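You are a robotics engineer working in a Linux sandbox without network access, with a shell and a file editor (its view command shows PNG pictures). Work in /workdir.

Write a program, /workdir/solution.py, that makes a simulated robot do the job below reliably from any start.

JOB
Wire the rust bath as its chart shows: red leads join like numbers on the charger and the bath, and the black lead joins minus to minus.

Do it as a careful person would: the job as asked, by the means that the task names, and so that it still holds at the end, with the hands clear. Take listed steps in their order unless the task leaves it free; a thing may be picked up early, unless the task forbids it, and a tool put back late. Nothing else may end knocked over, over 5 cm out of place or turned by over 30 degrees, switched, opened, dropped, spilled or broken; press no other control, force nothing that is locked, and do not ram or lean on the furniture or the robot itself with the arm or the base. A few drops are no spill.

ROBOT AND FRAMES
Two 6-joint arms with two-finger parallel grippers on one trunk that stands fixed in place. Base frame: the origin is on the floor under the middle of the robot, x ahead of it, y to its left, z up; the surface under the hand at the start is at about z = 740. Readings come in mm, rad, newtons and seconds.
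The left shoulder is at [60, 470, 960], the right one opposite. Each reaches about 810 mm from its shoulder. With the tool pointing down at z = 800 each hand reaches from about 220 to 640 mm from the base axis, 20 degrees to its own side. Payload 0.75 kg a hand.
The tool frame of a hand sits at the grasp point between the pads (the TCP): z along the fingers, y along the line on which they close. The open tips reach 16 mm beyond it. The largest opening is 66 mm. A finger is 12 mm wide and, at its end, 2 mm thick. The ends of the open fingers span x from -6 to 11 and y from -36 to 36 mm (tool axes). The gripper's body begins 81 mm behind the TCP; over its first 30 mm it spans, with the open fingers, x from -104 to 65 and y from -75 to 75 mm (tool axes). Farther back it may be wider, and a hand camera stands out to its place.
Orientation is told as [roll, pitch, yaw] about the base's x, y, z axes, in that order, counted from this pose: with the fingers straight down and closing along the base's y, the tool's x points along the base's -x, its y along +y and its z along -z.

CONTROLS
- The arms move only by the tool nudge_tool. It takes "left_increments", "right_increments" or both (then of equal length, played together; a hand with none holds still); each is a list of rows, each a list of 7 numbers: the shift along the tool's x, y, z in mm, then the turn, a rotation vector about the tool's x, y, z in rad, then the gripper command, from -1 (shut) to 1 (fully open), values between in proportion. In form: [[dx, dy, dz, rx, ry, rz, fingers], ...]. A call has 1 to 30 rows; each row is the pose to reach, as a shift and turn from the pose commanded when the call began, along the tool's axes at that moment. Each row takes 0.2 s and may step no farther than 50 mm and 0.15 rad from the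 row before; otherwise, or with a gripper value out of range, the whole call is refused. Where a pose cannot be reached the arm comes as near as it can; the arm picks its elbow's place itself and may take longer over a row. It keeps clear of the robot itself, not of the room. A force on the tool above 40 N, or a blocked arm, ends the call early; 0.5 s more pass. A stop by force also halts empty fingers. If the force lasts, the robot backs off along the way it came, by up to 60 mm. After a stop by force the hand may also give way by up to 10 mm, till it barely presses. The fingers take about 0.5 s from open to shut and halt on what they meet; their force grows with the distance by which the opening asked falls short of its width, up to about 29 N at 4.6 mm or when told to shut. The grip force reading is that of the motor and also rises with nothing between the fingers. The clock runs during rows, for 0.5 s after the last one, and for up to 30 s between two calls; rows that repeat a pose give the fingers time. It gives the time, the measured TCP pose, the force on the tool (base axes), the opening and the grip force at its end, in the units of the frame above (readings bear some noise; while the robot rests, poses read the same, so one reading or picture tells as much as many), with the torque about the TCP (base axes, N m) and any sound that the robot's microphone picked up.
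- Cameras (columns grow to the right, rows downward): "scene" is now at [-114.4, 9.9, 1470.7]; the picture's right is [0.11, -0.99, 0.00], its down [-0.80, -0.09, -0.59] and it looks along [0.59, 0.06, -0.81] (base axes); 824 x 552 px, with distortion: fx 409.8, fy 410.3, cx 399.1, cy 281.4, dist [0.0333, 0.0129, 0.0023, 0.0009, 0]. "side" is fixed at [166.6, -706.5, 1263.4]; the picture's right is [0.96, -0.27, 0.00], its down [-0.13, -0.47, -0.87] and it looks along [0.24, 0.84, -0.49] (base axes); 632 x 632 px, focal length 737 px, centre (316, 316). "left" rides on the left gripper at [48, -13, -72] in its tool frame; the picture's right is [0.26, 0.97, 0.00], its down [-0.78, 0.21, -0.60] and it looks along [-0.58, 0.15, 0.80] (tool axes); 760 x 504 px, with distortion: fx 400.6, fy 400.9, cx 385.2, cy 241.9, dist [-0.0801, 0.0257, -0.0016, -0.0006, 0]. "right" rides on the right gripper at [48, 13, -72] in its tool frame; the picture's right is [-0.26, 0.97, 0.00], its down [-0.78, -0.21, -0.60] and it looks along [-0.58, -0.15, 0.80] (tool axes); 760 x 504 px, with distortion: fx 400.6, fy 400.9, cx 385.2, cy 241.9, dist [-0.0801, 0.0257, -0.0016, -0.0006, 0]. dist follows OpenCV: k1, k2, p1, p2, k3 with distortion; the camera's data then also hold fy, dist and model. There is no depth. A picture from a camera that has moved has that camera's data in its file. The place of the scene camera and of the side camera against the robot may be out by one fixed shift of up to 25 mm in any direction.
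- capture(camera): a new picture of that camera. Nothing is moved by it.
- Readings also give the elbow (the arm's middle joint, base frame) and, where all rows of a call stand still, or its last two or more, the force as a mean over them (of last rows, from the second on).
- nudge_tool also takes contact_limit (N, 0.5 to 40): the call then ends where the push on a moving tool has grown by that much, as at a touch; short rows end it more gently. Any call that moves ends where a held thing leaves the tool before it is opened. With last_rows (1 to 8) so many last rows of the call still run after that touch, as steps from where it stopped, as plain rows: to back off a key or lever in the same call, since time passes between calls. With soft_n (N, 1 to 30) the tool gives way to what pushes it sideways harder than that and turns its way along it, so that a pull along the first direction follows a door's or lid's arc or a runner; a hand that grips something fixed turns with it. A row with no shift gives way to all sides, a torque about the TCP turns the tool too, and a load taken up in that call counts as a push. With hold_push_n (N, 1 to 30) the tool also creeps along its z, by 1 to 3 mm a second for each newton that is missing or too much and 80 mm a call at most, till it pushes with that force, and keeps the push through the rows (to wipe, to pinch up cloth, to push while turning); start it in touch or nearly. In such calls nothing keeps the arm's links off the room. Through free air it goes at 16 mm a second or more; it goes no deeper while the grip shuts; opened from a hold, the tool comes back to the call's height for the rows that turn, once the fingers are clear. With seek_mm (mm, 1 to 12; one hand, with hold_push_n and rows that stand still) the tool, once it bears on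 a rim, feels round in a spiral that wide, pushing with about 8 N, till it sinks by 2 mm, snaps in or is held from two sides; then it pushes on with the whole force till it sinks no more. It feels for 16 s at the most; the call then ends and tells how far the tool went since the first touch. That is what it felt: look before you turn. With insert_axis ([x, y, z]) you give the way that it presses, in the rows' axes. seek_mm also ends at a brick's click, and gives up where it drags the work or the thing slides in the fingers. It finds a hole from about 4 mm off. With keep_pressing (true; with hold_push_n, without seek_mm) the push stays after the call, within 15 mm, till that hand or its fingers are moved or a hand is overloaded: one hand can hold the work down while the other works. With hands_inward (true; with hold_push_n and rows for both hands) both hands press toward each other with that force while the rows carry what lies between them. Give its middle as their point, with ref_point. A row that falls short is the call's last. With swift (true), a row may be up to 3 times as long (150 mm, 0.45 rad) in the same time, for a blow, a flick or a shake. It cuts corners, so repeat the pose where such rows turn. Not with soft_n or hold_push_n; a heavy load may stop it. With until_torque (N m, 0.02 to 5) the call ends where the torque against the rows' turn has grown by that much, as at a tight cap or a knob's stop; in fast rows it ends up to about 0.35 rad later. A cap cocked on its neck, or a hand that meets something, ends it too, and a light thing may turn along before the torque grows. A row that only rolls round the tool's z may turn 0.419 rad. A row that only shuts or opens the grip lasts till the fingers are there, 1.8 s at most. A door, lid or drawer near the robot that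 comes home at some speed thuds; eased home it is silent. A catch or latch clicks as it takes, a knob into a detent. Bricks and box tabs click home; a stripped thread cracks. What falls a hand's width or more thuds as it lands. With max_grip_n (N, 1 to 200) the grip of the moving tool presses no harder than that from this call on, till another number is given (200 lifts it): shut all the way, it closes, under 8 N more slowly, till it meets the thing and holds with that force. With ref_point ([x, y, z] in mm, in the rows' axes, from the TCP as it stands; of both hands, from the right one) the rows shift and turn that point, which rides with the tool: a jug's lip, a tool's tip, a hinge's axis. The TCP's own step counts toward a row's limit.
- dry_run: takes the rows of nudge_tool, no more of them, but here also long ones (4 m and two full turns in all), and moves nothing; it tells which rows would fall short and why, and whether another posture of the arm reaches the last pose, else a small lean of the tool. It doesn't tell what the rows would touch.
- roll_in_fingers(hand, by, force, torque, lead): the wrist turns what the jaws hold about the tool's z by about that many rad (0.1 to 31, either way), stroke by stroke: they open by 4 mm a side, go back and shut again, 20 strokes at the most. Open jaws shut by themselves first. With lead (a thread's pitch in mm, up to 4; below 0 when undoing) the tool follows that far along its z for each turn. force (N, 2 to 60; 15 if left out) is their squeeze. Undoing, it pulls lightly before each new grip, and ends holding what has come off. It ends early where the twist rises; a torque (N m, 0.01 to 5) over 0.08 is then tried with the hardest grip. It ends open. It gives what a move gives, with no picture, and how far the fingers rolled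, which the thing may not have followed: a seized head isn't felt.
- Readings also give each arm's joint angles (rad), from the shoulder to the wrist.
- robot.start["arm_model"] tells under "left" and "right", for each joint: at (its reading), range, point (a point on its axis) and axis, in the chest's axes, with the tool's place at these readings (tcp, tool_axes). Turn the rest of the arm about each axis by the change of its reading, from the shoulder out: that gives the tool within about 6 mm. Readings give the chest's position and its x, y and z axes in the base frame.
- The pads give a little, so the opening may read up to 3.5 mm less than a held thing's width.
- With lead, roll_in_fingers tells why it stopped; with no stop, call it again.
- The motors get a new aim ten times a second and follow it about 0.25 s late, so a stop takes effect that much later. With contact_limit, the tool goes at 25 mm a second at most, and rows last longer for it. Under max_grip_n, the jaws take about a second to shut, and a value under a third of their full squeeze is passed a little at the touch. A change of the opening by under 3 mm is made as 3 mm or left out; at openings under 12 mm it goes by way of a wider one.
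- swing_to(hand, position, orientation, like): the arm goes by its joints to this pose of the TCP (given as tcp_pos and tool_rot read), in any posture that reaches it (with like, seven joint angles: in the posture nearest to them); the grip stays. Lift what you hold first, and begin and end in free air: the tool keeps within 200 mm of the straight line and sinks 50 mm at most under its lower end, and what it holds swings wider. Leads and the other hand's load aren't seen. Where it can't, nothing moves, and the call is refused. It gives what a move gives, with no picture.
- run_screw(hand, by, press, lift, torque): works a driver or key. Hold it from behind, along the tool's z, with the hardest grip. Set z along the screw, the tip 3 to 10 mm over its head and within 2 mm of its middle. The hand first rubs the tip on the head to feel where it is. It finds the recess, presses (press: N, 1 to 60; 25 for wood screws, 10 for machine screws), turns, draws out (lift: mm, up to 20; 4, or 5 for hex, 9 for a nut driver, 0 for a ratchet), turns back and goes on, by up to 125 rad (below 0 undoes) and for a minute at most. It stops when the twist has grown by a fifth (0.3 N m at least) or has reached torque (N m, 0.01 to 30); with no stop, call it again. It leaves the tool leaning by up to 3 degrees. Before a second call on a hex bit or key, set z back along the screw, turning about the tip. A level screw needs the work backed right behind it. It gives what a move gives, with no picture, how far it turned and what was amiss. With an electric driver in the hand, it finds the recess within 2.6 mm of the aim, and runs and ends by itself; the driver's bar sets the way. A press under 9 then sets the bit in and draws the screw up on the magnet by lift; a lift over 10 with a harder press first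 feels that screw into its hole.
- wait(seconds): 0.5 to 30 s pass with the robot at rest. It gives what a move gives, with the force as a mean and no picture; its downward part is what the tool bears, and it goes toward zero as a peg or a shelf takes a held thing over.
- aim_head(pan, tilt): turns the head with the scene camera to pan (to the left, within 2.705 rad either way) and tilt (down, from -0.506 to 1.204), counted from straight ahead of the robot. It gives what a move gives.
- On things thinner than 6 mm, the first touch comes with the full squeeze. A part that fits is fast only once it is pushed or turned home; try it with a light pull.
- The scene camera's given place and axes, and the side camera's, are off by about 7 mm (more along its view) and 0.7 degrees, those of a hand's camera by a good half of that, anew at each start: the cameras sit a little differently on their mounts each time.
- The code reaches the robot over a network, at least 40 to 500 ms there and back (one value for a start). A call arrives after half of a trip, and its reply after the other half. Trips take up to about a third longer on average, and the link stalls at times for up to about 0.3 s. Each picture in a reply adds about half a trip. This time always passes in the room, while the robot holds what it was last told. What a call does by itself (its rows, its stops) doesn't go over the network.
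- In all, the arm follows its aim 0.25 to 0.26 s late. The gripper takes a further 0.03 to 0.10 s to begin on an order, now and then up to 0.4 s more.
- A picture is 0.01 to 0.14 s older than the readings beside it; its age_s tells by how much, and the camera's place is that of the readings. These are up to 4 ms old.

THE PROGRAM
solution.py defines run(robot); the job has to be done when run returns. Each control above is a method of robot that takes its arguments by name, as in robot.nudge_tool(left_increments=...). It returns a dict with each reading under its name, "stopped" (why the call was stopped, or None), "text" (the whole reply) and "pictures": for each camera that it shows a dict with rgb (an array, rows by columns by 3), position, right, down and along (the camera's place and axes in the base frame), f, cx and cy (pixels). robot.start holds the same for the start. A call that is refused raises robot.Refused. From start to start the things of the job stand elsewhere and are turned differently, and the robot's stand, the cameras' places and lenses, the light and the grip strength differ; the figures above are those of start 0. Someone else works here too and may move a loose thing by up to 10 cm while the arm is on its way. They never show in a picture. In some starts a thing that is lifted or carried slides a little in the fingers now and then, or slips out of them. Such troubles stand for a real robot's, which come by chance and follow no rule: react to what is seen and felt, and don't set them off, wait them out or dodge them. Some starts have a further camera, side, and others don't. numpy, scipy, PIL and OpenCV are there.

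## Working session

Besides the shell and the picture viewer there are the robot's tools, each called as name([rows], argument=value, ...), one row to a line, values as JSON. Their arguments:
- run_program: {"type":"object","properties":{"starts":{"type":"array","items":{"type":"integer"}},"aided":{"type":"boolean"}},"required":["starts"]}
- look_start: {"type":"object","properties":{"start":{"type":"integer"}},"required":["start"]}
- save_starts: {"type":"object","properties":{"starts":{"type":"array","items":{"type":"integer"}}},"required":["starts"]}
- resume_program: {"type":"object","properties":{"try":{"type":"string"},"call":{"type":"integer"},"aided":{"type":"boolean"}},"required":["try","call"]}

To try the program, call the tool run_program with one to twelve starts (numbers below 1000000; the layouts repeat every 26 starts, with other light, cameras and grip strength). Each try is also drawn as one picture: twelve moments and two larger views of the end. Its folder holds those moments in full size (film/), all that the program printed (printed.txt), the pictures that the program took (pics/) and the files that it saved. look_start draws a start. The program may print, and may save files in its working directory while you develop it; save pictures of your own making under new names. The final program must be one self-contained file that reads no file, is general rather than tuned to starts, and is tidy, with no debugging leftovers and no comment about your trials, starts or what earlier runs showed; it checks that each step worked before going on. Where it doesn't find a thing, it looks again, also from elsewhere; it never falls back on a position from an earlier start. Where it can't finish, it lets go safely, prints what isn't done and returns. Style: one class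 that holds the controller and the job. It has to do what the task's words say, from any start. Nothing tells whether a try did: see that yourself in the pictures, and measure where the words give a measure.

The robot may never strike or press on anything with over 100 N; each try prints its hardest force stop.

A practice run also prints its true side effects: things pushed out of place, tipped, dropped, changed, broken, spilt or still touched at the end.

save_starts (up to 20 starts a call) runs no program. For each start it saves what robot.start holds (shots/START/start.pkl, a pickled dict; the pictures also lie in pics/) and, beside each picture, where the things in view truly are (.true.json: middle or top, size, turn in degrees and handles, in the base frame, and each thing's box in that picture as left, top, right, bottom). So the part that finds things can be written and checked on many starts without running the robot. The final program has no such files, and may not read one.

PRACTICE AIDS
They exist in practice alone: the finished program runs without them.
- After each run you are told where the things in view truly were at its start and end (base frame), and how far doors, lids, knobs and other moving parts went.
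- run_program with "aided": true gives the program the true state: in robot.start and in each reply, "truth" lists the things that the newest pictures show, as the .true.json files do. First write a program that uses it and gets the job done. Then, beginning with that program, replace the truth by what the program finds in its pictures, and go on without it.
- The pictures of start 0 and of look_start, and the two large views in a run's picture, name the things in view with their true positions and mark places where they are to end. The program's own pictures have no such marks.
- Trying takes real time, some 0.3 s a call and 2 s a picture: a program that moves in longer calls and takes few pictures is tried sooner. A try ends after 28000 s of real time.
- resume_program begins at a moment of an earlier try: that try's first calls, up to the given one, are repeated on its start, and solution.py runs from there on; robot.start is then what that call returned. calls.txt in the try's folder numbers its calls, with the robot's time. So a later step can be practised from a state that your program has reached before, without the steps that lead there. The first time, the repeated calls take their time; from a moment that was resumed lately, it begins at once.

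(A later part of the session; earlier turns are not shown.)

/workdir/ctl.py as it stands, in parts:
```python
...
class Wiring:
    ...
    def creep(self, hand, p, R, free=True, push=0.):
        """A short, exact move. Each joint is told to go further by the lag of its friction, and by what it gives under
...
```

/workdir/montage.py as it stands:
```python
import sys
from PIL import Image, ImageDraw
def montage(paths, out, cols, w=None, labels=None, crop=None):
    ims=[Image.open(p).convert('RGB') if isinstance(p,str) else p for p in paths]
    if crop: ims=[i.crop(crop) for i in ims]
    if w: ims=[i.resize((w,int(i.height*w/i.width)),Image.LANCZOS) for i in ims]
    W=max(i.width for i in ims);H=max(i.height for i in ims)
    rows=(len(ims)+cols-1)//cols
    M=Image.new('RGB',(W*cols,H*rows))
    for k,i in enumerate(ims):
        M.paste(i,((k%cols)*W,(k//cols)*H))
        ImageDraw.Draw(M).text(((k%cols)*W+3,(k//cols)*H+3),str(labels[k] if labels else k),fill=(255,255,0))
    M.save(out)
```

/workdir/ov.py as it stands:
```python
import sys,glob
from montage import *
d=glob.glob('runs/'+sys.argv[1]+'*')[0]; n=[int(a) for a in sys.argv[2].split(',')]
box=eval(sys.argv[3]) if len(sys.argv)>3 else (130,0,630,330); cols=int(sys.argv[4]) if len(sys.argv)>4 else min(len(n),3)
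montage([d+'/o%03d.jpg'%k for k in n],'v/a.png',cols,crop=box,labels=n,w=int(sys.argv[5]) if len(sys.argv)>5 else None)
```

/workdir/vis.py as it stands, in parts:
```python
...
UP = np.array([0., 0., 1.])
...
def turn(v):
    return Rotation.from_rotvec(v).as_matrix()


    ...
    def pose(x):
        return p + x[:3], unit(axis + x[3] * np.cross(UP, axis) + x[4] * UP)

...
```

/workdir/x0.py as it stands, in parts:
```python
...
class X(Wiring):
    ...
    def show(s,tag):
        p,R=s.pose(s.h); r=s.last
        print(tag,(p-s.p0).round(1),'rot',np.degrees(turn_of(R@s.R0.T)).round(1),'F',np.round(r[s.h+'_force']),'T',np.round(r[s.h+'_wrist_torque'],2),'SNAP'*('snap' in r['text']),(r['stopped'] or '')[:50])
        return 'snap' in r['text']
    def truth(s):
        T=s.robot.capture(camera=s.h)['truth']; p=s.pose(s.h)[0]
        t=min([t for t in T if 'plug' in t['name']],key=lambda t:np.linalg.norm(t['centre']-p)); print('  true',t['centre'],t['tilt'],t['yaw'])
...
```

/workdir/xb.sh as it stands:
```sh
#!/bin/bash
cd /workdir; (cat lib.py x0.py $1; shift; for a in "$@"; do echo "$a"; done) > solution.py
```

resume_program(try="017_start0", call=91, aided=true)

```text
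start 0: the program ran to its end; ended at 123 s after 4 calls; force stops 0; side effects: rb lead3 b is still touched; picture: runs/020_start0/film.png
truly, at the start (base frame, mm): red lead middle [229.0, 30.0, 743.0]; red banana plug middle [233.0, 299.0, 747.0], turned 178.0 degrees; red banana plug middle [225.0, -239.0, 747.0], turned 177.0 degrees; red lead middle [272.0, 58.0, 743.0]; red banana plug middle [269.0, 327.0, 747.0], turned 179.0 degrees; red banana plug middle [276.0, -211.0, 747.0], turned 179.0 degrees; red lead middle [352.0, 27.0, 743.0]; red banana plug middle [352.0, 296.0, 747.0], turned -180.0 degrees; red banana plug middle [352.0, -242.0, 747.0], turned 180.0 degrees; red lead middle [417.0, 65.0, 743.0]; red banana plug middle [427.0, 333.0, 747.0], turned 176.0 degrees; red banana plug middle [406.0, -204.0, 747.0], turned 176.0 degrees; black lead middle [319.0, 6.0, 743.0]; black banana plug middle [316.0, 275.0, 747.0], turned 179.0 degrees; black banana plug middle [322.0, -263.0, 747.0], turned 179.0 degrees; grey rust bath middle [516.0, -92.0, 793.0], turned -90.0 degrees
truly, at the end (base frame, mm): red lead middle [229.0, 30.0, 743.0]; red banana plug middle [233.0, 299.0, 747.0], turned 178.0 degrees; red banana plug middle [225.0, -239.0, 747.0], turned 177.0 degrees; red lead middle [272.0, 58.0, 743.0]; red banana plug middle [269.0, 327.0, 747.0], turned 179.0 degrees; red banana plug middle [276.0, -211.0, 747.0], turned 179.0 degrees; red lead middle [352.0, 27.0, 743.0]; red banana plug middle [352.0, 296.0, 747.0], turned -180.0 degrees; red banana plug middle [352.0, -242.0, 747.0], turned -180.0 degrees; red lead middle [488.0, 82.0, 803.0]; red banana plug middle [443.0, 284.0, 748.0], turned 174.0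 degrees; red banana plug middle [480.0, -7.0, 857.0], turned -152.0 degrees; black lead middle [319.0, 6.0, 743.0]; black banana plug middle [316.0, 275.0, 747.0], turned -179.0 degrees; black banana plug middle [322.0, -263.0, 747.0], turned -179.0 degrees; grey rust bath middle [516.0, -93.0, 793.0], turned -90.0 degrees
f10 [ 0.2  0.  -0.2] rot [-0.  -0.2 -0. ] F [ 1.  3. 18.] T [ 0.1 -0.1  0.1]  
f20 [ 0.2 -0.1 -0.3] rot [ 0.1 -0.2 -0.1] F [ 6.  6. 28.] T [ 0.1 -0.1  0. ]  
tw4 [ 0.7 -0.5 -4.1] rot [-0.2  0.   3.5] F [ 8. 11. 31.] T [-0.1 -0.1 -0.2] SNAP 
  true [480.0, -7.0, 857.0] 2 -152.0
```

```bash
cd /workdir && cat > x1.py <<'EOF'
def run(robot):
    s=X(robot); h=s.h
    p,R=s.pose(h); pivot=p+R@(s.held.p+22*s.held.axis)
    if V==3:
        for f in (10,20,21,22,23,24,25,26,27,28):
            s.creep(h,np.r_[p[:2],s.pose(h)[0][2]],R,free=False,push=f)
            if s.show('f%d'%f): break
    if V==4:
        for i,f in enumerate(range(6,28,2)):
            a=4*(-1)**i
            T=turn(np.radians(a*UP)); q=pivot+T@(p-pivot); z=(s.pose(h)[0]+s.pose(h)[1]@(s.held.p+22*s.held.axis))[2]-pivot[2]
            s.creep(h,q+z*UP,T@R,free=False,push=f)
            if s.show('tw%d'%f): break
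    s.truth()
EOF
./xb.sh x1.py V=3
```

```text
(no output)
```

resume_program(try="017_start0", call=91, aided=true)

```text
start 0: the program ran to its end; ended at 131 s after 11 calls; force stops 0; side effects: rb lead3 b is still touched; picture: runs/021_start0/film.png
truly, at the start (base frame, mm): red lead middle [229.0, 30.0, 743.0]; red banana plug middle [233.0, 299.0, 747.0], turned 178.0 degrees; red banana plug middle [225.0, -239.0, 747.0], turned 177.0 degrees; red lead middle [272.0, 58.0, 743.0]; red banana plug middle [269.0, 327.0, 747.0], turned 179.0 degrees; red banana plug middle [276.0, -211.0, 747.0], turned 179.0 degrees; red lead middle [352.0, 27.0, 743.0]; red banana plug middle [352.0, 296.0, 747.0], turned -180.0 degrees; red banana plug middle [352.0, -242.0, 747.0], turned 180.0 degrees; red lead middle [417.0, 65.0, 743.0]; red banana plug middle [427.0, 333.0, 747.0], turned 176.0 degrees; red banana plug middle [406.0, -204.0, 747.0], turned 176.0 degrees; black lead middle [319.0, 6.0, 743.0]; black banana plug middle [316.0, 275.0, 747.0], turned 179.0 degrees; black banana plug middle [322.0, -263.0, 747.0], turned 179.0 degrees; grey rust bath middle [516.0, -92.0, 793.0], turned -90.0 degrees
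truly, at the end (base frame, mm): red lead middle [229.0, 30.0, 743.0]; red banana plug middle [233.0, 299.0, 747.0], turned 178.0 degrees; red banana plug middle [225.0, -239.0, 747.0], turned 177.0 degrees; red lead middle [272.0, 58.0, 743.0]; red banana plug middle [269.0, 327.0, 747.0], turned 179.0 degrees; red banana plug middle [276.0, -211.0, 747.0], turned 179.0 degrees; red lead middle [352.0, 27.0, 743.0]; red banana plug middle [352.0, 296.0, 747.0], turned -180.0 degrees; red banana plug middle [352.0, -242.0, 747.0], turned -180.0 degrees; red lead middle [487.0, 81.0, 804.0]; red banana plug middle [442.0, 284.0, 748.0], turned 174.0 degrees; red banana plug middle [480.0, -7.0, 860.0], turned -156.0 degrees; black lead middle [319.0, 6.0, 743.0]; black banana plug middle [316.0, 275.0, 747.0], turned -179.0 degrees; black banana plug middle [322.0, -263.0, 747.0], turned -179.0 degrees; grey rust bath middle [516.0, -92.0, 793.0], turned -90.0 degrees
f10 [ 0.2  0.  -0.2] rot [-0.  -0.2 -0.1] F [ 1.  3. 18.] T [ 0.1 -0.1  0.1]  
f20 [ 0.2 -0.1 -0.3] rot [ 0.1 -0.2 -0.1] F [ 6.  6. 28.] T [ 0.1 -0.1  0. ]  
f21 [ 0.1 -0.1 -0.5] rot [-0.  -0.2 -0.1] F [ 5.  7. 29.] T [ 0.  -0.3 -0.1]  
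f22 [ 0.1 -0.4 -0.9] rot [ 0.1 -0.2 -0.2] F [ 6.  8. 28.] T [ 0.1 -0.2  0. ]  
f23 [ 0.1 -0.5 -1. ] rot [ 0.1 -0.3 -0.2] F [ 7. 10. 28.] T [ 0.1 -0.2 -0.1]  
f24 [ 0.1 -0.5 -1.2] rot [ 0.1 -0.3 -0. ] F [ 8. 12. 29.] T [ 0.1 -0.3 -0.1]  
f25 [ 0.1 -0.5 -1.4] rot [ 0.2 -0.2 -0.1] F [ 7.  9. 30.] T [ 0.1 -0.3 -0.1]  
f26 [-0.1 -0.5 -1.6] rot [-0.1 -0.2  0.1] F [12. 13. 30.] T [ 0.3 -0.5  0.1]  
f27 [-0.1 -0.5 -1.7] rot [ 0.1 -0.1 -0.1] F [12. 14. 28.] T [ 0.  -0.1 -0.1]  
f28 [-0.1 -0.4 -1.8] rot [ 0.2 -0.1 -0.2] F [10. 11. 31.] T [-0.  -0.1 -0.1]  
  true [480.0, -7.0, 860.0] 2 -156.0
```

```bash
cd /workdir && ./xb.sh x1.py V=4
```

```text
(no output)
```

resume_program(try="017_start0", call=91, aided=true)

```text
start 0: the program ran to its end; ended at 123 s after 4 calls; force stops 0; side effects: rb lead3 b is still touched; picture: runs/022_start0/film.png
truly, at the start (base frame, mm): red lead middle [229.0, 30.0, 743.0]; red banana plug middle [233.0, 299.0, 747.0], turned 178.0 degrees; red banana plug middle [225.0, -239.0, 747.0], turned 177.0 degrees; red lead middle [272.0, 58.0, 743.0]; red banana plug middle [269.0, 327.0, 747.0], turned 179.0 degrees; red banana plug middle [276.0, -211.0, 747.0], turned 179.0 degrees; red lead middle [352.0, 27.0, 743.0]; red banana plug middle [352.0, 296.0, 747.0], turned -180.0 degrees; red banana plug middle [352.0, -242.0, 747.0], turned 180.0 degrees; red lead middle [417.0, 65.0, 743.0]; red banana plug middle [427.0, 333.0, 747.0], turned 176.0 degrees; red banana plug middle [406.0, -204.0, 747.0], turned 176.0 degrees; black lead middle [319.0, 6.0, 743.0]; black banana plug middle [316.0, 275.0, 747.0], turned 179.0 degrees; black banana plug middle [322.0, -263.0, 747.0], turned 179.0 degrees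; grey rust bath middle [516.0, -92.0, 793.0], turned -90.0 degrees
truly, at the end (base frame, mm): red lead middle [229.0, 30.0, 743.0]; red banana plug middle [233.0, 299.0, 747.0], turned 178.0 degrees; red banana plug middle [225.0, -239.0, 747.0], turned 177.0 degrees; red lead middle [272.0, 58.0, 743.0]; red banana plug middle [269.0, 327.0, 747.0], turned 179.0 degrees; red banana plug middle [276.0, -211.0, 747.0], turned 179.0 degrees; red lead middle [352.0, 27.0, 743.0]; red banana plug middle [352.0, 296.0, 747.0], turned -180.0 degrees; red banana plug middle [352.0, -242.0, 747.0], turned -180.0 degrees; red lead middle [488.0, 82.0, 803.0]; red banana plug middle [443.0, 284.0, 748.0], turned 174.0 degrees; red banana plug middle [480.0, -7.0, 857.0], turned -152.0 degrees; black lead middle [319.0, 6.0, 743.0]; black banana plug middle [316.0, 275.0, 747.0], turned -179.0 degrees; black banana plug middle [322.0, -263.0, 747.0], turned -179.0 degrees; grey rust bath middle [516.0, -92.0, 793.0], turned -90.0 degrees
tw6 [ 0.7 -0.5 -0.1] rot [-0.  -0.4  3.5] F [-0.  2. 17.] T [-0.1 -0.1 -0.1]  
tw8 [-0.7  0.  -0.5] rot [ 0.  -0.4 -3.4] F [ 7.  7. 11.] T [ 0.3 -0.1  0.2]  
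tw10 [ 0.9 -0.5 -3.7] rot [-0.1 -0.   3.6] F [ 5.  6. 18.] T [-0.  -0.2 -0.1] SNAP 
  true [480.0, -7.0, 857.0] 2 -152.0
```

```bash
cd /workdir && sed -n 62,103p runs/017_start20/log.txt | cut -c1-230; echo; sed -n '112,120p;145,151p' runs/017_start3/log.txt | cut -c1-330; sed -n '245,262p' runs/017_start6/log.txt | cut -c1-200
```

```text
    #40 pic scene 
    dev charger [593.9 293.4 820. ] [ 0.  -0.1 -0.1] d [-0.  0. -0.] score 0.73 [25, 25, 25, 24, 24]
    dev bath [575.1  43.8 846.2] [ 0.  -0.1  0. ] d [-0.3  0.4  0.1] score 0.61 [24, 24, 22, 24, 24]
    plugs R[ 345 -112  747]75/96 R[296 -98 747]73/96 K[ 379 -148  747]62/88 R[414 -82 747]55/81 K[378 388 747]55/80 R[ 443 -129  747]48/79 R[281 437 747]47/77 R[336 424 747]47/76 R[431 408 747]45/77 R[489 389 747]37/68 K[671 -80 7
 next_step 2
  = (plugR[414. -82.],charger)
 take left plugR[414. -82.] True
    #41 t69 l 20 m[391.4 -49.4 904.6] -> [347.9 166.9 962.7] F [-3.  4. -1.] w 66.1  
    #42 t73 l 17 m[391.4 -49.4 904.6] -> [388.8 -51.  903.8] F [-3.  4. -1.] w 66.1  
    #43 t75 l 6 c[407.6 -74.7 844.6] -> [404.7 -70.9 840.5] F [-3.  5.  1.] w 66.1  
  spot left plugR[414. -82.]
     #44 pic left true [400.0, -98.0, 748.0] tilt 90 yaw 38.0
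     plugs R[ 394 -101  749]100/100 R[ 423 -148  750]100/99 K[ 358 -173  745]48/78
   = ([ 393.9 -101.3  748.7],[ 0.6 -0.8 -0. ])
    #45 t78 l 5 c[386.9 -94.2 795.8] -> [384.6 -93.9 795.4] F [-2.  5.  2.] w 28.1  
    #46 t79 l 2 c[386.9 -94.2 795.8] -> [386.9 -93.6 796.1] F [-3.  6.  2.] w 28.1  
    #47 pic left true [400.0, -98.0, 748.0] tilt 90 yaw 38.0
    plugs R[393 -98 748]100/99
    #48 t81 l 3 c[386.3 -91.3 772.1] -> [386.1 -92.5 773.6] F [ 0. -1.  0.] w 28.1  
    #49 pic left true [400.0, -98.0, 748.0] tilt 90 yaw 38.0
    plugs R[394 -97 748]100/99
  lower left [387.  -90.3 755.5] R[130.  -7.  39.] 6
     #50 t83 l 2 c[387.  -90.3 765.5] -> [385.5 -87.8 761.6] F [ 0. -2.  1.] w 28.1  
     #51 t84 l 2 c[387.  -90.3 760.5] -> [386.4 -88.1 758.4] F [-2.  4.  2.] w 28.1  
     #52 t85 l 2 c[387.  -90.3 755.5] -> [387.4 -89.8 758.1] F [-3.  6.  4.] w 27.9  
   = 2.62
    #53 t86 l 3  -> [387.5 -90.4 756.9] F [-3.  6.  2.] w 13.3  
    #54 t88 l 4 m[387.5 -90.4 846.9] -> [386.2 -86.2 820.7] F [ 2. -4. -2.] w 13.3  
    #55 pic left true [399.0, -94.0, 810.0] tilt 88 yaw 23.0
    held False 0.58 0.24 [ 3.7 -0.1 10.9] slant 50.8
    held True 0.84 0.88 [ 2.1  0.3 13. ] slant 52.0
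  mount [(array([-0.6, -2. , -2.1]), np.float64(0.93)), (array([ 2.4,  4.1, -6.3]), np.float64(0.93))] offset [array([-20.2, -15.3,   0. ]), array([-20. , -10.2,  -0. ])]
 insert charger 2
    #56 t91 l 20 m[431.2  39.4 948.2] -> [395.1 -63.1 868.5] F [-0.  2.  0.] w 13.3  ['left hand out of reach, approached as far as the arm can: row 9 (row 9: joint 2 at its end (1 is at the should']
    #57 t92 l 20 m[431.2  39.4 948.2] -> [394.8 -61.6 868.6] F [-2.  4.  0.] w 13.3  ['left hand out of reach, approached as far as the arm can: row 1 (row 1: joint 2 at its end (1 is at the should']
    #58 t93 l 20 m[431.2  39.4 948.2] -> [393.9 -59.1 864.2] F [-2.  4. -0.] w 13.3  ['left hand out of reach, approached as far as the arm can: row 1 (row 1: joint 2 at its end (1 is at the should']
    #59 t94 l 20 m[431.2  39.4 948.2] -> [394.4 -59.4 868.4] F [-0.  2.  0.] w 13.3  ['left hand out of reach, approached as far as the arm can: row 1 (row 1: joint 2 at its end (1 is at the should']
    #60 t95 l 20 m[431.2  39.4 948.2] -> [394.  -58.2 869.9] F [ 0.  1. -0.] w 13.3  ['left hand out of reach, approached as far as the arm can: row 1 (row 1: joint 2 at its end (1 is at the should']
    #61 t96 l 20 m[431.2  39.4 948.2] -> [393.6 -56.  868. ] F [-1.  2. -0.] w 13.3  ['left hand out of reach, approached as far as the arm can: row 1 (row 1: joint 2 at its end (1 is at the should']
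  !! the left arm fell short
 !! the left arm fell short
Traceback (most recent call last):

    #69 pic scene 
    dev charger [550.5 208.9 819.5] [-0.1  0.   0.1] d [ 0.1  0.1 -0.2] score 0.80 [26, 25, 26, 26, 18]
    dev bath [567.8 -39.7 846.6] [-0.  -0.1 -0. ] d [-0.3  0.1  0.2] score 0.81 [24, 26, 26, 27, 26]
    plugs R[ 331 -151  747]77/97 R[ 291 -191  747]79/95 K[ 387 -189  747]67/91 R[ 355 -193  747]66/91 R[325 -35 748]65/86 R[362 332 747]60/83 R[461 341 747]50/78 R[326 333 747]51/78 R[428 341 747]47/81 K[395 338 747]42/74 K[ 569 -547  748]19/42
 next_step 2
  = (plugR[ 331. -151.],charger)
 take left plugR[ 331. -151.] True
    #70 t114 l 16 m[ 319.  -113.6  902.7] -> [ 320.5 -109.   896.5] F [-2.  5.  1.] w 66.1  
    #71 t116 l 6 c[ 331.1 -141.   842.7] -> [ 332.4 -137.9  842.2] F [-3.  6.  1.] w 66.1  
    held True 0.89 0.84 [-4.5  0.4 15.6] slant 49.1
  mount [(array([1.8, 3.6, 7.9]), np.float64(0.95)), (array([ 6.1, -2.4, -2.5]), np.float64(0.9))] offset [array([-28.1,   2.6,  -0. ]), array([-17.3,   2.3,  -0. ])]
 insert charger 2
    #87 t137 l 16 m[356.4 -17.6 948.6] -> [319.9 -91.6 866.5] F [ 2. -3. -2.] w 13.3  ['left hand out of reach, approached as far as the arm can: row 7 (row 7: the arm is stretched; short by 12.0 mm']
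  !! the left arm fell short
 !! the left arm fell short
Traceback (most recent call last):
```

```bash
cd /workdir && python3 ov.py 017_start6 150,153,156,143 "(0,0,760,504)" 2 700; cat dev.py
```

```text
from vis import *


def box_outline(eye, low, high, layer, pitch):
    """The silhouette of a box as seen from eye, all in the box's axes."""
    low, high = np.array(low, float), np.array(high, float)
    parts = []
    for i in range(3):
        j, k = (i + 1) % 3, (i + 2) % 3
        for sj in (-1, 1):
            for sk in (-1, 1):
                a = low.copy()
                a[j], a[k] = (high if sj > 0 else low)[j], (high if sk > 0 else low)[k]
                faces_j, faces_k = sj * (eye[j] - a[j]) > 0, sk * (eye[k] - a[k]) > 0
                if faces_j != faces_k and not (i < 2 and a[2] == low[2]):
                    b = a.copy()
                    a[i], b[i] = low[i] + 3, high[i] - 3
                    ends = (a, b) if (sj * sk > 0) == faces_j else (b, a)
                    parts.append(strip(*ends, max(2, int((high[i] - low[i]) / pitch)), layer))
    return np.vstack(parts) if parts else np.zeros((0, 7))


def rectangle(x0, x1, y0, y1, layer, pitch):
    corners = np.array([(x0, y0, 0), (x1, y0, 0), (x1, y1, 0), (x0, y1, 0), (x0, y0, 0)], float)
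    return np.vstack([strip(a, b, int(np.linalg.norm(b - a) / pitch), layer) for a, b in zip(corners, corners[1:])])


def spots(xs, ys, zs, layer, wanted):
    return np.stack(grid(xs, ys, zs), 1), layer, wanted


def charger_model():
    row, pitch = -15.9, 38.8
    sockets = {name: np.array([row, (2 - i) * pitch, 0]) for i, name in enumerate(("1", "2", "3", "4", "minus"))}

    def outline(eye):
        parts = [box_outline(eye, (-64.4, -99.5, -75), (64.4, 99.5, 0), BLUE, 8), rectangle(19.5, 59.8, -92, -36.7, WHITE, 6)]
        for name, (x, y, _) in sockets.items():
            parts += [circle(x, y, 10.55, DARK if name == "minus" else RED, 24), circle(x, y, 2.2, DARK, 6)]
        return np.vstack(parts)

    reds = np.array([p + d for name, p in sockets.items() if name != "minus" for d in ((6, 0, 0), (-6, 0, 0), (0, 6, 0), (0, -6, 0))])
    groups = [(reds, RED, 1), spots([row], pitch * np.arange(-2.5, 3), [0], BLUE, 1), spots([row - 5, row + 5], [-2 * pitch - 5, -2 * pitch + 5], [0], RED, 0),
              spots([20, 35, 50], [-20, 10, 40, 70, 90], [0], BLUE, 1), spots([22, 34, 46], [-82, -63, -44], [0], WHITE, 1),
              spots([-58], [-90, -57, -19, 19, 57, 90], [0], BLUE, 1), spots([-30, 10, 40], [-112, 112], [0], BLUE, 0), spots([77], [-60, 0, 60], [0], BLUE, 0)]
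    return Bag(name="charger", top=820., half=np.array([65., 100.]), solids=[(0, 65, 100, 820)], sockets=sockets, outline=outline, groups=groups, filled={})


def bath_model():
    sockets = {name: np.array([x, y, 0.]) for name, x, y in (("1", 49, 85), ("2", -40, 85), ("3", 49, -85), ("4", -40, -85), ("minus", -25.1, 0))}

    def outline(eye):
        parts = []
        for name, (x, y, _) in sockets.items():
            parts += [circle(x, y, 9.85, GOLD, 24), circle(x, y, 2.1, DARK, 6),
                      box_outline(eye, (x - 34.5, y - 17.8, -18), (x + 15.4, y + 17.8, 0), DARK if name == "minus" else RED, 6)]
        return np.vstack(parts)

    def around(names, offsets):
        return np.array([sockets[name] + (*d, 0) for name in names for d in offsets])

    ring, block = ((6, 0), (-6, 0), (0, 6), (0, -6)), ((10, 14), (10, -14), (-12, 14), (-12, -14), (-28, 14), (-28, -14))
    groups = [(around(sockets, ring), GOLD, 1), (around("1234", block), RED, 1), (around(["minus"], block[:4]), DARK, 1),
              (around("1234", ((-10, 33), (-10, -33))), RED, 0)]
    return Bag(name="bath", top=846., half=np.array([84., 122.]), solids=[(0, 84, 122, 822), (-5, 71, 104, 846)], sockets=sockets, outline=outline, groups=groups, filled={})


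def uncovered(model, eye, points):
    """Which points of a device are not behind a plug that stands on it; all in the device's axes."""
    clear = np.ones(len(points), bool)
    sight = unit(points - eye)
    for name in model.filled:
        for height in (3, 13, 23, 33):
            middle = model.sockets[name] + height * UP - eye
            clear &= np.linalg.norm(middle - (sight @ middle)[:, None] * sight, axis=1) > 9
    return clear


def device_score(view, model, eye, shifts, turns):
    groups = [(points[uncovered(model, eye, points)], layer, wanted) for points, layer, wanted in model.groups]
    if model.filled:
        stands = [(model.sockets[name] + height * UP, plug.colour) for name, plug in model.filled.items() for height in (10, 18, 26)]
        groups.append((np.array([at for at, _ in stands]), np.array([colour for _, colour in stands]), 1))
    score = 1.0
    for points, layer, wanted in groups:
        px = project(view, points @ turns.transpose(0, 2, 1) + shifts[:, None])
        seen = in_sight(view, px)
        match, unseen = 1 - np.abs(sample(view.paint, layer, px) - wanted), 0.2 * len(points) + 0.1
        score = score * (0.1 + 0.9 * ((match * seen).sum(1) + 0.5 * unseen) / (seen.sum(1) + unseen))
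    return score


def fit_device(view, model, p, R, spread, reaches, pivot):
    eye = R.T @ (view.p - p)
    outline = model.outline(eye)
    depth = (outline[:, :3] @ R.T + p - view.p) @ view.R[:, 2]
    sight = unit(eye - outline[:, :3])
    outline = outline[(depth > 30) & (sight[:, 2] > 0.25) & uncovered(model, eye, outline[:, :3])]

    def pose(x):
        return pivot + x[:3] + turn(x[3:]) @ (p - pivot), turn(x[3:]) @ R

    fit = fit_outline(view, lambda x: placed(outline, *pose(x)), spread, reaches)
    p, R = pose(fit.x)
    discs = {name: fit.good[np.linalg.norm(outline[:, :3] - at, axis=1) < 11].sum() for name, at in model.sockets.items()}
    return Bag(p=p, R=R, fit=fit, discs=discs, score=fit.good.sum() / (fit.shown.sum() + 30))


def find_device(view, model, p, R, span, twist, spread, step, pivot=None):
    """Searches within span (mm) and twist (rad) of a pose for the best fit; turns are about pivot."""
    dx, dy, yaw = grid(*[step * np.arange(-(span // step), span // step + 1)] * 2, np.linspace(-twist, twist, 2 * int(twist / 0.07) + 1))
    shifts, turns, eye = p + np.c_[dx, dy, 0 * dx] @ R.T, R @ turn(yaw[:, None] * UP), R.T @ (view.p - p)
    score = np.concatenate([device_score(view, model, eye, shifts[i:i + 4000], turns[i:i + 4000]) for i in range(0, len(dx), 4000)])
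    score *= 1 - 0.3 * (dx ** 2 + dy ** 2) / (span + 1) ** 2 / 2
    grain = np.linalg.norm(model.sockets["minus"] - eye) / view.f[0]
    reaches = np.clip(np.array([2, 1.4, 0.8, 0.4]) * step / grain, 2, 25).tolist() + [3, 2]
    fits = []
    while len(fits) < 4 and score.max() > 0:
        best = score.argmax()
        fits.append(fit_device(view, model, shifts[best], turns[best], spread, reaches, shifts[best] if pivot is None else pivot))
        score[np.linalg.norm(shifts - shifts[best], axis=1) < 15] = 0
    return max(fits, key=lambda found: found.score)Traceback (most recent call last):
  File "/workdir/ov.py", line 5, in <module>
    montage([d+'/o%03d.jpg'%k for k in n],'v/a.png',cols,crop=box,labels=n,w=int(sys.argv[5]) if len(sys.argv)>5 else None)
    ~~~~~~~^^^^^^^^^^^^^^^^^^^^^^^^^^^^^^^^^^^^^^^^^^^^^^^^^^^^^^^^^^^^^^^^^^^^^^^^^^^^^^^^^^^^^^^^^^^^^^^^^^^^^^^^^^^^^^^^
  File "/workdir/montage.py", line 4, in montage
    ims=[Image.open(p).convert('RGB') if isinstance(p,str) else p for p in paths]
         ~~~~~~~~~~^^^
    fp = builtins.open(filename, "rb")
FileNotFoundError: [Errno 2] No such file or directory: 'runs/017_start6/o143.jpg'
```

View /workdir/v/a.png

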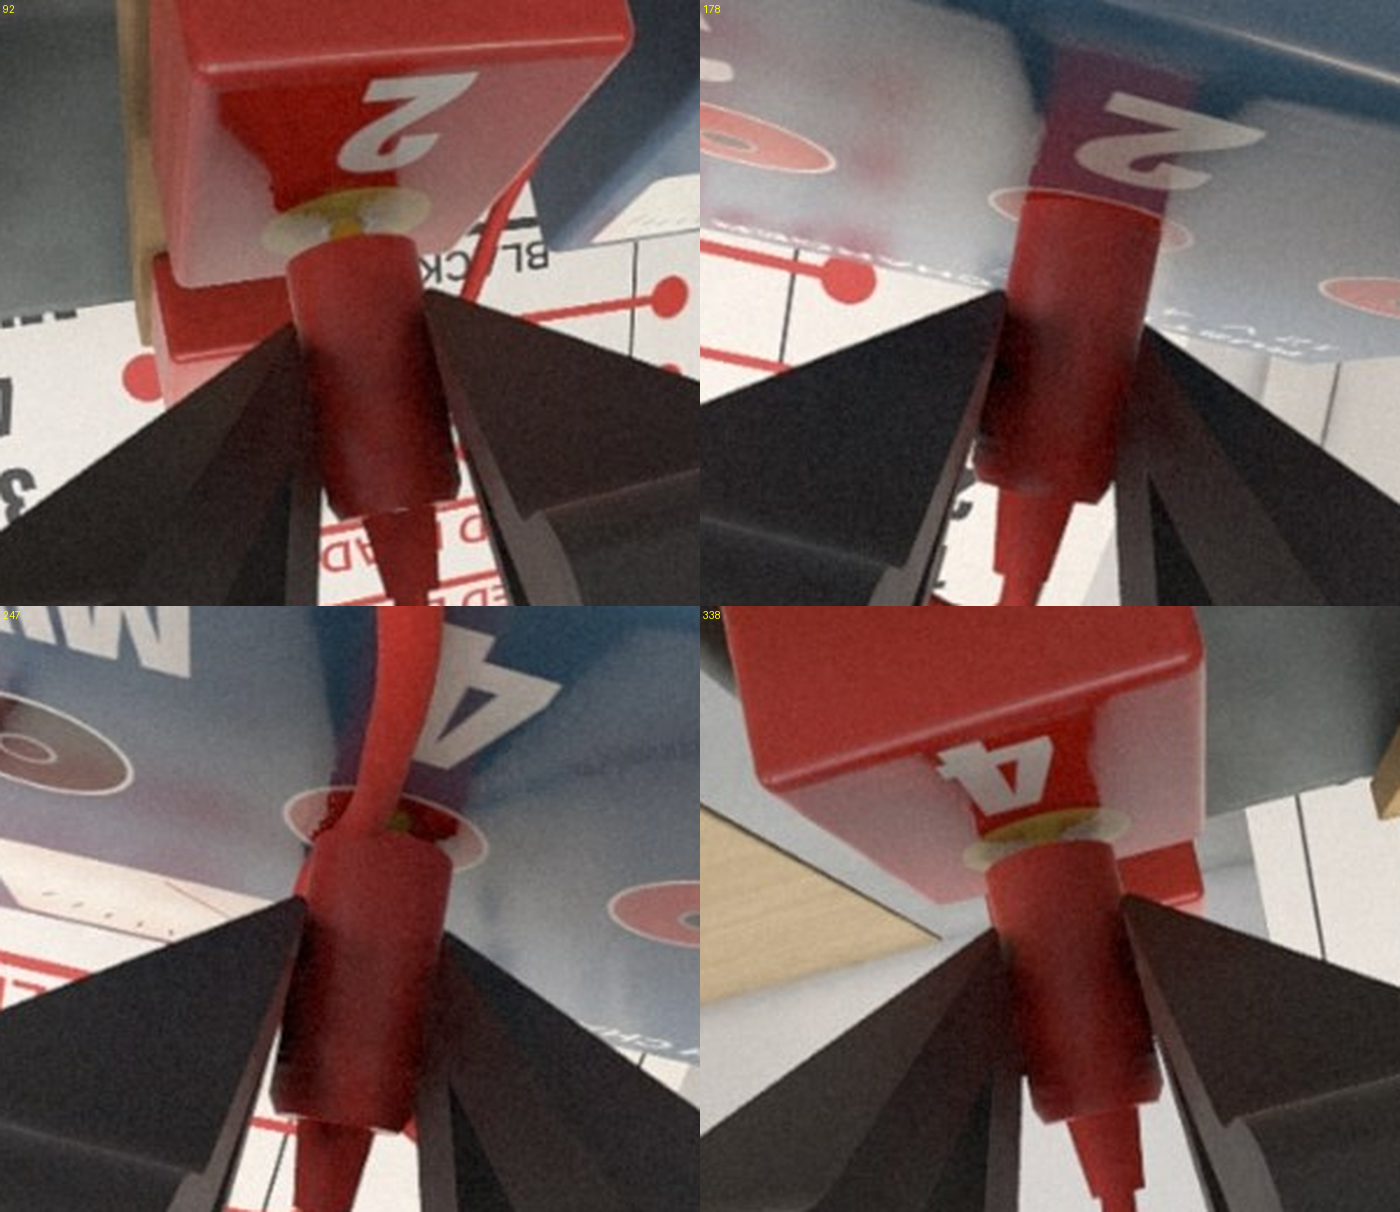

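```bash
cd /workdir && python3 ov.py 017_start6 150,153,156 "(0,0,760,504)" 2 700; cat vis.py
```

```text
from types import SimpleNamespace as Bag
import cv2
import numpy as np
from scipy.optimize import linear_sum_assignment
from scipy.sparse import coo_matrix
from scipy.sparse.csgraph import dijkstra
from scipy.spatial.transform import Rotation

UP = np.array([0., 0., 1.])
RED, GOLD, DARK, GREEN, BLUE, WHITE = range(6)


def unit(v):
    v = np.asarray(v, float)
    return v / np.maximum(np.linalg.norm(v, axis=-1, keepdims=True), 1e-9)


def turn(v):
    return Rotation.from_rotvec(v).as_matrix()


def turn_of(R):
    return Rotation.from_matrix(R).as_rotvec()


def ramp(v, low, high):
    return np.clip((v - low) / (high - low), 0, 1)


def make_view(pic):
    """A picture with its camera, its edge channels and its colour classes."""
    u, _, vt = np.linalg.svd(np.stack([pic["right"], pic["down"], pic["along"]], 1))
    rgb = cv2.GaussianBlur(pic["rgb"].astype(np.float32), (0, 0), 0.6)
    few = rgb[::4, ::4].reshape(-1, 3) + 1
    tint = few / few.mean(1, keepdims=True)
    neutral = (np.abs(tint - 1).max(1) < 0.12) & (few.mean(1) > 85)
    bright = 170.
    if neutral.sum() > 200:
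        rgb /= np.median(tint[neutral], 0).astype(np.float32)
        bright = np.median(few[neutral].mean(1))
    r, g, b = cv2.split(rgb)
    grey = (r + g + b) / 3
    red = ramp((r - np.maximum(g, b)) / (r + 30), 0.24, 0.42)
    gold = ramp((g - b) / (g + 30), 0.07, 0.2) * (1 - red)
    blue = ramp((b - r) / (b + 30), 0.08, 0.2)
    pale = 1 - np.maximum(np.maximum(red, gold), blue)
    return Bag(rgb=pic["rgb"], p=np.array(pic["position"], float), R=u @ vt, hidden=np.zeros(r.shape, bool),
               f=np.array([pic["f"], pic.get("fy", pic["f"])]), c=np.array([pic["cx"], pic["cy"]]),
               dist=np.array(pic.get("dist", np.zeros(5)), float),
               edge=np.stack([r - g, 1.5 * (g - b), -110 * np.log(grey + 15), g, 1.5 * (b - r), np.minimum(g, r)]),
               hue=np.stack([220 * (r - g) / (r + g + 20), 330 * (g - b) / (g + b + 20), -110 * np.log(grey + 15)]),
               paint=np.stack([red, gold, ramp(grey / bright, 0.66, 0.5) * pale, 0 * red, blue,
                               ramp(grey / bright, 0.6, 0.85) * pale]))


def project(view, points):
    q = (np.asarray(points, float) - view.p) @ view.R
    depth = np.maximum(q[..., 2], 1e-3)
    x, y = np.clip(q[..., 0] / depth, -2, 2), np.clip(q[..., 1] / depth, -2, 2)
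    k1, k2, p1, p2, k3 = view.dist
    r2 = x * x + y * y
    k = 1 + r2 * (k1 + r2 * (k2 + r2 * k3))
    return view.c + view.f * np.stack([x * k + 2 * p1 * x * y + p2 * (r2 + 2 * x * x),
                                       y * k + p1 * (r2 + 2 * y * y) + 2 * p2 * x * y], -1)


def rays(view, pixels):
    K = np.array([[view.f[0], 0, view.c[0]], [0, view.f[1], view.c[1]], [0, 0, 1]])
    n = cv2.undistortPoints(np.asarray(pixels, float).reshape(-1, 1, 2), K, view.dist)[:, 0]
    return np.c_[n, np.ones(len(n))] @ view.R.T


def on_level(view, pixels, z):
    r = rays(view, pixels)
    return view.p + r * (z - view.p[2]) / np.minimum(r[:, 2:], -1e-3)


def inside(view, px, rim=1):
    h, w = view.rgb.shape[:2]
    return (px[..., 0] >= rim) & (px[..., 0] < w - 1 - rim) & (px[..., 1] >= rim) & (px[..., 1] < h - 1 - rim)


def in_sight(view, px, rim=2):
    h, w = view.hidden.shape
    return inside(view, px, rim) & ~view.hidden[np.clip(px[..., 1], 0, h - 1).astype(int), np.clip(px[..., 0], 0, w - 1).astype(int)]


def grid(*ranges):
    return [g.ravel() for g in np.meshgrid(*ranges)]


def sample(stack, layer, px):
    x = np.clip(px[..., 0], 0, stack.shape[2] - 1.001)
    y = np.clip(px[..., 1], 0, stack.shape[1] - 1.001)
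    i, j = y.astype(int), x.astype(int)
    x, y = x - j, y - i
    return ((stack[layer, i, j] * (1 - x) + stack[layer, i, j + 1] * x) * (1 - y)
            + (stack[layer, i + 1, j] * (1 - x) + stack[layer, i + 1, j + 1] * x) * y)


def find_edges(view, outline, reach):
    """For each outline point, the nearest place along its normal where its channel falls."""
    points, along, layer = outline[:, :3], outline[:, 3:6], outline[:, 6].astype(int)
    px = project(view, points)
    t = unit(project(view, points + 0.05 * along) - px)
    normal = np.stack([-t[:, 1], t[:, 0]], 1)
    steps = np.arange(-reach - 1.5, reach + 1.6, 0.5)
    line = px[:, None] + normal[:, None] * steps[:, None]
    profile = sum(sample(view.edge, layer[:, None], line + k * t[:, None]) for k in (-1, 0, 1)) / 3
    fall = profile[:, :-4] - profile[:, 4:]
    steps = steps[2:-2]
    peak = (fall[:, 1:-1] >= fall[:, :-2]) & (fall[:, 1:-1] >= fall[:, 2:]) & in_sight(view, line[:, 3:-3])
    merit = np.where(peak, np.sqrt(np.maximum(fall[:, 1:-1], 0)) * (1 - 0.4 * (steps[1:-1] / reach) ** 2), 0)
    k, n = merit.argmax(1) + 1, np.arange(len(px))
    a, b, c = fall[n, k - 1], fall[n, k], fall[n, k + 1]
    offset = steps[k] + 0.25 * np.clip((a - c) / np.minimum(a - 2 * b + c, -1e-6), -1, 1)
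    return px + normal * offset[:, None], normal, ramp(b, 8, 28) * (merit.max(1) > 0)


def edge_support(view, outline, shifts, turns, gap):
    """For each of several poses of an outline, the share of it that has an edge within gap pixels."""
    points = outline[:, :3] @ turns.transpose(0, 2, 1) + shifts[:, None]
    px = project(view, points)
    t = unit(project(view, points + 0.05 * outline[:, 3:6] @ turns.transpose(0, 2, 1)) - px)
    normal = gap * np.stack([-t[..., 1], t[..., 0]], -1)
    layer = outline[:, 6].astype(int)
    fall = sample(view.edge, layer, px - normal) - sample(view.edge, layer, px + normal)
    return (np.sqrt(ramp(fall, 5, 120)) * in_sight(view, px)).mean(1)


def fit_outline(view, outline_of, spread, reaches, start=None):
    """Fits the parameters of an outline to the picture; spread is their prior deviation about zero."""
    spread = np.asarray(spread, float)
    x = np.zeros(len(spread)) if start is None else np.array(start, float)
    for reach in reaches:
        outline = outline_of(x)
        found, normal, trust = find_edges(view, outline, reach)
        px = project(view, outline[:, :3])
        miss = ((found - px) * normal).sum(1)
        J = np.stack([((project(view, outline_of(x + d)[:, :3]) - px) * normal).sum(1) * 100
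                      for d in np.diag(spread / 100)], 1)
        step = np.zeros(len(x))
        for scale in (reach / 2, reach / 3, reach / 4, reach / 5):
            w = trust / (1 + ((miss - J @ step) / max(scale, 0.6)) ** 2) ** 2
            info = J.T @ (J * w[:, None]) + np.eye(len(x))
            step = np.linalg.solve(info, J.T @ (w * miss) - x / spread)
        x = x + step * spread
    left = miss - J @ step
    return Bag(x=x, good=trust * (np.abs(left) < 1.3), shown=in_sight(view, px, 3), px=px, miss=left, found=found,
               cov=np.linalg.inv(info) * np.outer(spread, spread))


def circle(x, y, radius, layer, n):
    a = np.arange(n) * 2 * np.pi / n
    return np.c_[x + radius * np.cos(a), y + radius * np.sin(a), 0 * a, -np.sin(a), np.cos(a), 0 * a, np.full(n, layer)]


def placed(outline, p, R):
    return np.c_[outline[:, :3] @ R.T + p, outline[:, 3:6] @ R.T, outline[:, 6]]


def strip(a, b, n, layer):
    a, b = np.asarray(a, float), np.asarray(b, float)
    at = a + (b - a) * (np.arange(n)[:, None] + 0.5) / n
    return np.c_[at, np.tile(unit(b - a), (n, 1)), np.full(n, layer)]


def finger_outline(width):
    """The edges of both fingers that the hand's camera sees, in tool axes."""
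    parts = []
    for side in (1, -1):
        at = np.array([(14.3, 15.1, -15), (8.5, 2.5, 14), (8, 0, 15), (-1.3, 0, 15), (-2, 0.1, 14), (-14.2, 3.5, -20)])
        at = (at + [0, width / 2, 0]) * [1, side, 1]
        part = np.vstack([strip(at[0], at[1], 14, DARK), strip(at[2], at[3], 5, DARK), strip(at[4], at[5], 14, DARK)])
        part[:, 3:6] *= side
        parts.append(part)
    return np.vstack(parts)


def finger_mask(view, p, R, width, sides=(1, -1)):
    mask = np.zeros(view.rgb.shape[:2], np.uint8)
    tip = [(8.3, 0, 15), (8.3, 2, 15), (-1.6, 0, 15), (-25, 6.5, -50), (16, 19, -24), (14.3, 3, -15), (23, 6, -45), (0, 22, -50)]
    root = [(16, 19, -24), (25, 23, -38), (27, 23, -50), (23, 6, -45), (-25, 6.5, -50), (-25, 25, -65), (20, 40, -62), (20, 4, -62)]
    for side in sides:
        for part in (tip, root):
            px = project(view, p + ((np.array(part) + [0, width / 2, 0]) * [1, side, 1]) @ R.T)
            cv2.fillConvexPoly(mask, cv2.convexHull(px.round().astype(np.int32)), 1)
    return cv2.dilate(mask, np.ones((3, 3), np.uint8)).astype(bool)


BODY, TIP, PIN = 14.5, 30.5, 1.85
ENDS = slice(-17, None)


def plug_outline(eye, centre, axis, colour):
    """The silhouette of a banana plug seen from eye; centre is the middle of its body, axis points to the pin.

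    The sides come first, then the ENDS of the body and of the pin."""
    half, body, pin, tip = BODY, 7.5, PIN, TIP
    across = unit(np.cross(centre - eye, axis))
    away = np.cross(axis, across)
    range_ = (centre - eye) @ away
    parts = []
    for s0, r0, s1, r1, n, layer in ((1.5 - half, body, half - 1.5, body, 12, colour), (half + 3, pin, tip - 2, pin, 8, GOLD),
                                     (-22.5, 3.1, -half - 3, 3.95, 5, colour)):
        for side in (1, -1):
            lean = r0 / range_
            out = side * across * np.sqrt(1 - lean ** 2) - away * lean
            ends = [centre + s0 * axis + r0 * out, centre + s1 * axis + r1 * out]
            parts.append(strip(*ends[::side], n, layer))
    for s, r, end, angles, layer in ((half, body, 1, (-.95, -.75, -.55, .55, .75, .95), colour), (-half, body, -1, (-1.1, -.9, .9, 1.1), colour)):
        a = np.array(angles)[:, None]
        rim = away * -np.sign((centre + s * axis - eye) @ axis) * end
        at = centre + s * axis + r * (np.sin(a) * across + np.cos(a) * rim)
        parts.append(np.c_[at, -end * (np.cos(a) * across - np.sin(a) * rim), np.full(len(a), layer)])
    a = np.linspace(-0.9, 0.9, 7)[:, None]
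    ball = centre + (tip - pin) * axis
    ahead = np.cross(across, unit(ball - eye))
    parts.append(np.c_[ball + pin * (np.sin(a) * across + np.cos(a) * ahead), np.sin(a) * ahead - np.cos(a) * across, np.full(7, GOLD)])
    return np.vstack(parts)


def plug_score(view, centres, axes, colour):
    """How well plugs at these poses agree with the colours of the picture, from 0 to 1."""
    across = unit(np.cross(centres - view.p, axes))
    pad = 2 * np.linalg.norm(centres[0] - view.p) / view.f[0]
    groups = (([(s, t) for s in (-10, -5, 0, 5, 10) for t in (-4, 0, 4)], colour, 1, 0),
              ([(-18, 0), (-21, 0)], colour, 1, 0.3),
              ([(20, 0), (23, 0), (26, 0)], GOLD, 1, 0.4),
              ([(s, t * (10.5 + pad)) for s in (-9, 0, 9) for t in (-1, 1)], colour, 0, 0),
              ([(s, t * (6 + pad)) for s in (17 + pad, 25, -20 - pad) for t in (-1, 1)] + [(25, 0), (34, 0)], colour, 0, 0),
              ([(24, -5 - pad), (24, 5 + pad), (35 + pad, 0)], GOLD, 0, 0.6))
    score = 1.0
    for spots, layer, wanted, floor in groups:
        s, t = np.array(spots, float).T
        px = project(view, centres[:, None] + s[:, None] * axes[:, None] + t[:, None] * across[:, None])
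        match = np.where(in_sight(view, px), 1 - np.abs(sample(view.paint, layer, px) - wanted), 0.2 if wanted else 0.8)
        score = score * (floor + (1 - floor) * match.mean(1))
    return score


def fit_lying(view, p, axis, colour, lift):
    """Sharpens the pose of a lying plug on its outline; its height may be out by lift."""
    grain = np.linalg.norm(p - view.p) / view.f[0]
    yaw, ahead, aside = grid(np.radians(np.arange(-12, 13, 3)), np.arange(-4, 4.1), np.arange(-4.2, 4.3, 0.7))
    shifts = p + ahead[:, None] * axis + aside[:, None] * np.cross(UP, axis)
    turns = turn(yaw[:, None] * UP)
    best = edge_support(view, placed(plug_outline(view.p, p, axis, colour), -p, np.eye(3)), shifts, turns, max(1.3, 0.8 / grain)).argmax()
    p, axis = shifts[best], turns[best] @ axis

    def pose(x):
        return p + x[:3], unit(axis + x[3] * np.cross(UP, axis) + x[4] * UP)

    fit = fit_outline(view, lambda x: plug_outline(view.p, *pose(x), colour), [4, 4, lift, .15, .03], [max(2., 1.3 / grain), 2, 2])
    return (*pose(fit.x), fit)


def lying_plugs(view, z=747.5, lift=6., allowed=lambda spots: True):
    """The plugs that lie level at height z."""
    yaw, ahead, aside = grid(np.radians(np.arange(0, 360, 8)), np.arange(-9, 10, 3), (-2, 0, 2))
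    axes = np.c_[np.cos(yaw), np.sin(yaw), 0 * yaw]
    shifts = ahead[:, None] * axes + aside[:, None] * np.cross(UP, axes)
    plugs = []
    for colour in (RED, DARK):
        depth = cv2.distanceTransform(((view.paint[colour] > 0.5) & ~view.hidden).astype(np.uint8), cv2.DIST_L2, 5)
        rows, columns = np.nonzero((depth >= cv2.dilate(depth, np.ones((5, 5), np.uint8))) & (depth > 1.5))
        if not len(rows):
            continue
        spots = on_level(view, np.c_[columns, rows], z)
        radius = depth[rows, columns] * ((spots - view.p) @ view.R[:, 2]) / view.f[0]
        keep = (radius > 4) & (radius < 14) & (np.abs(spots[:, 0] - 450) < 300) & (np.abs(spots[:, 1]) < 600) & allowed(spots)
        tried = np.zeros((0, 3))
        for spot in spots[keep][np.argsort(-radius[keep])]:
            if (np.linalg.norm(tried - spot, axis=1) < 7).any():
                continue
            tried = np.vstack([tried, spot])
            score = plug_score(view, spot + shifts, axes, colour)
            if score.max() > 0.25:
                best = (score > 0.9 * score.max()) & (axes @ axes[score.argmax()] > 0)
                p, axis, fit = fit_lying(view, spot + shifts[best].mean(0), unit(axes[best].mean(0)), colour, lift)
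                plugs.append(Bag(p=p, axis=axis, colour=colour, fit=fit, paint=plug_score(view, p[None], axis[None], colour)[0],
                                 edges=fit.good.sum() / (0.7 * fit.shown.sum() + 0.3 * len(fit.good))))
    plugs.sort(key=lambda plug: -plug.edges * plug.paint ** 0.5)
    return [a for i, a in enumerate(plugs) if all(np.linalg.norm(a.p - b.p) > 14 for b in plugs[:i])]


CELL = 2.5
CELLS = np.stack(np.meshgrid(np.arange(160, 680, CELL), np.arange(-480, 560, CELL), [742.], indexing="ij"), -1)[:, :, 0]


def cell_of(points):
    at = np.round((points[..., :2] - CELLS[0, 0, :2]) / CELL).astype(int)
    return np.clip(at[..., 0], 0, CELLS.shape[0] - 1), np.clip(at[..., 1], 0, CELLS.shape[1] - 1)


def cord_map(view, colour):
    """How much each cell of the table looks like a cord or a plug of this colour, from 0 to 1."""
    tone = sample(view.edge, colour, project(view, CELLS)).astype(np.float32)
    return ramp(cv2.morphologyEx(tone, cv2.MORPH_TOPHAT, np.ones((11, 11), np.uint8)), 12, 40)


def cord_lengths(view, ends, colour):
    """The lengths of the ways between cord ends on the table, where bare table counts many times over."""
    toll = 21 - 20 * cord_map(view, colour)
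    index = np.arange(toll.size).reshape(toll.shape)
    links = [(index[:-1], index[1:], 1), (index[:, :-1], index[:, 1:], 1), (index[:-1, :-1], index[1:, 1:], 1.41), (index[:-1, 1:], index[1:, :-1], 1.41)]
    a, b = (np.concatenate([link[i].ravel() for link in links]) for i in (0, 1))
    steps = np.concatenate([np.full(link[0].size, link[2] * CELL) for link in links])
    graph = coo_matrix((steps * (toll.ravel()[a] + toll.ravel()[b]) / 2, (a, b)), (toll.size, toll.size))
    nodes = index[cell_of(ends)]
    return dijkstra(graph, directed=False, indices=nodes)[:, nodes]
```

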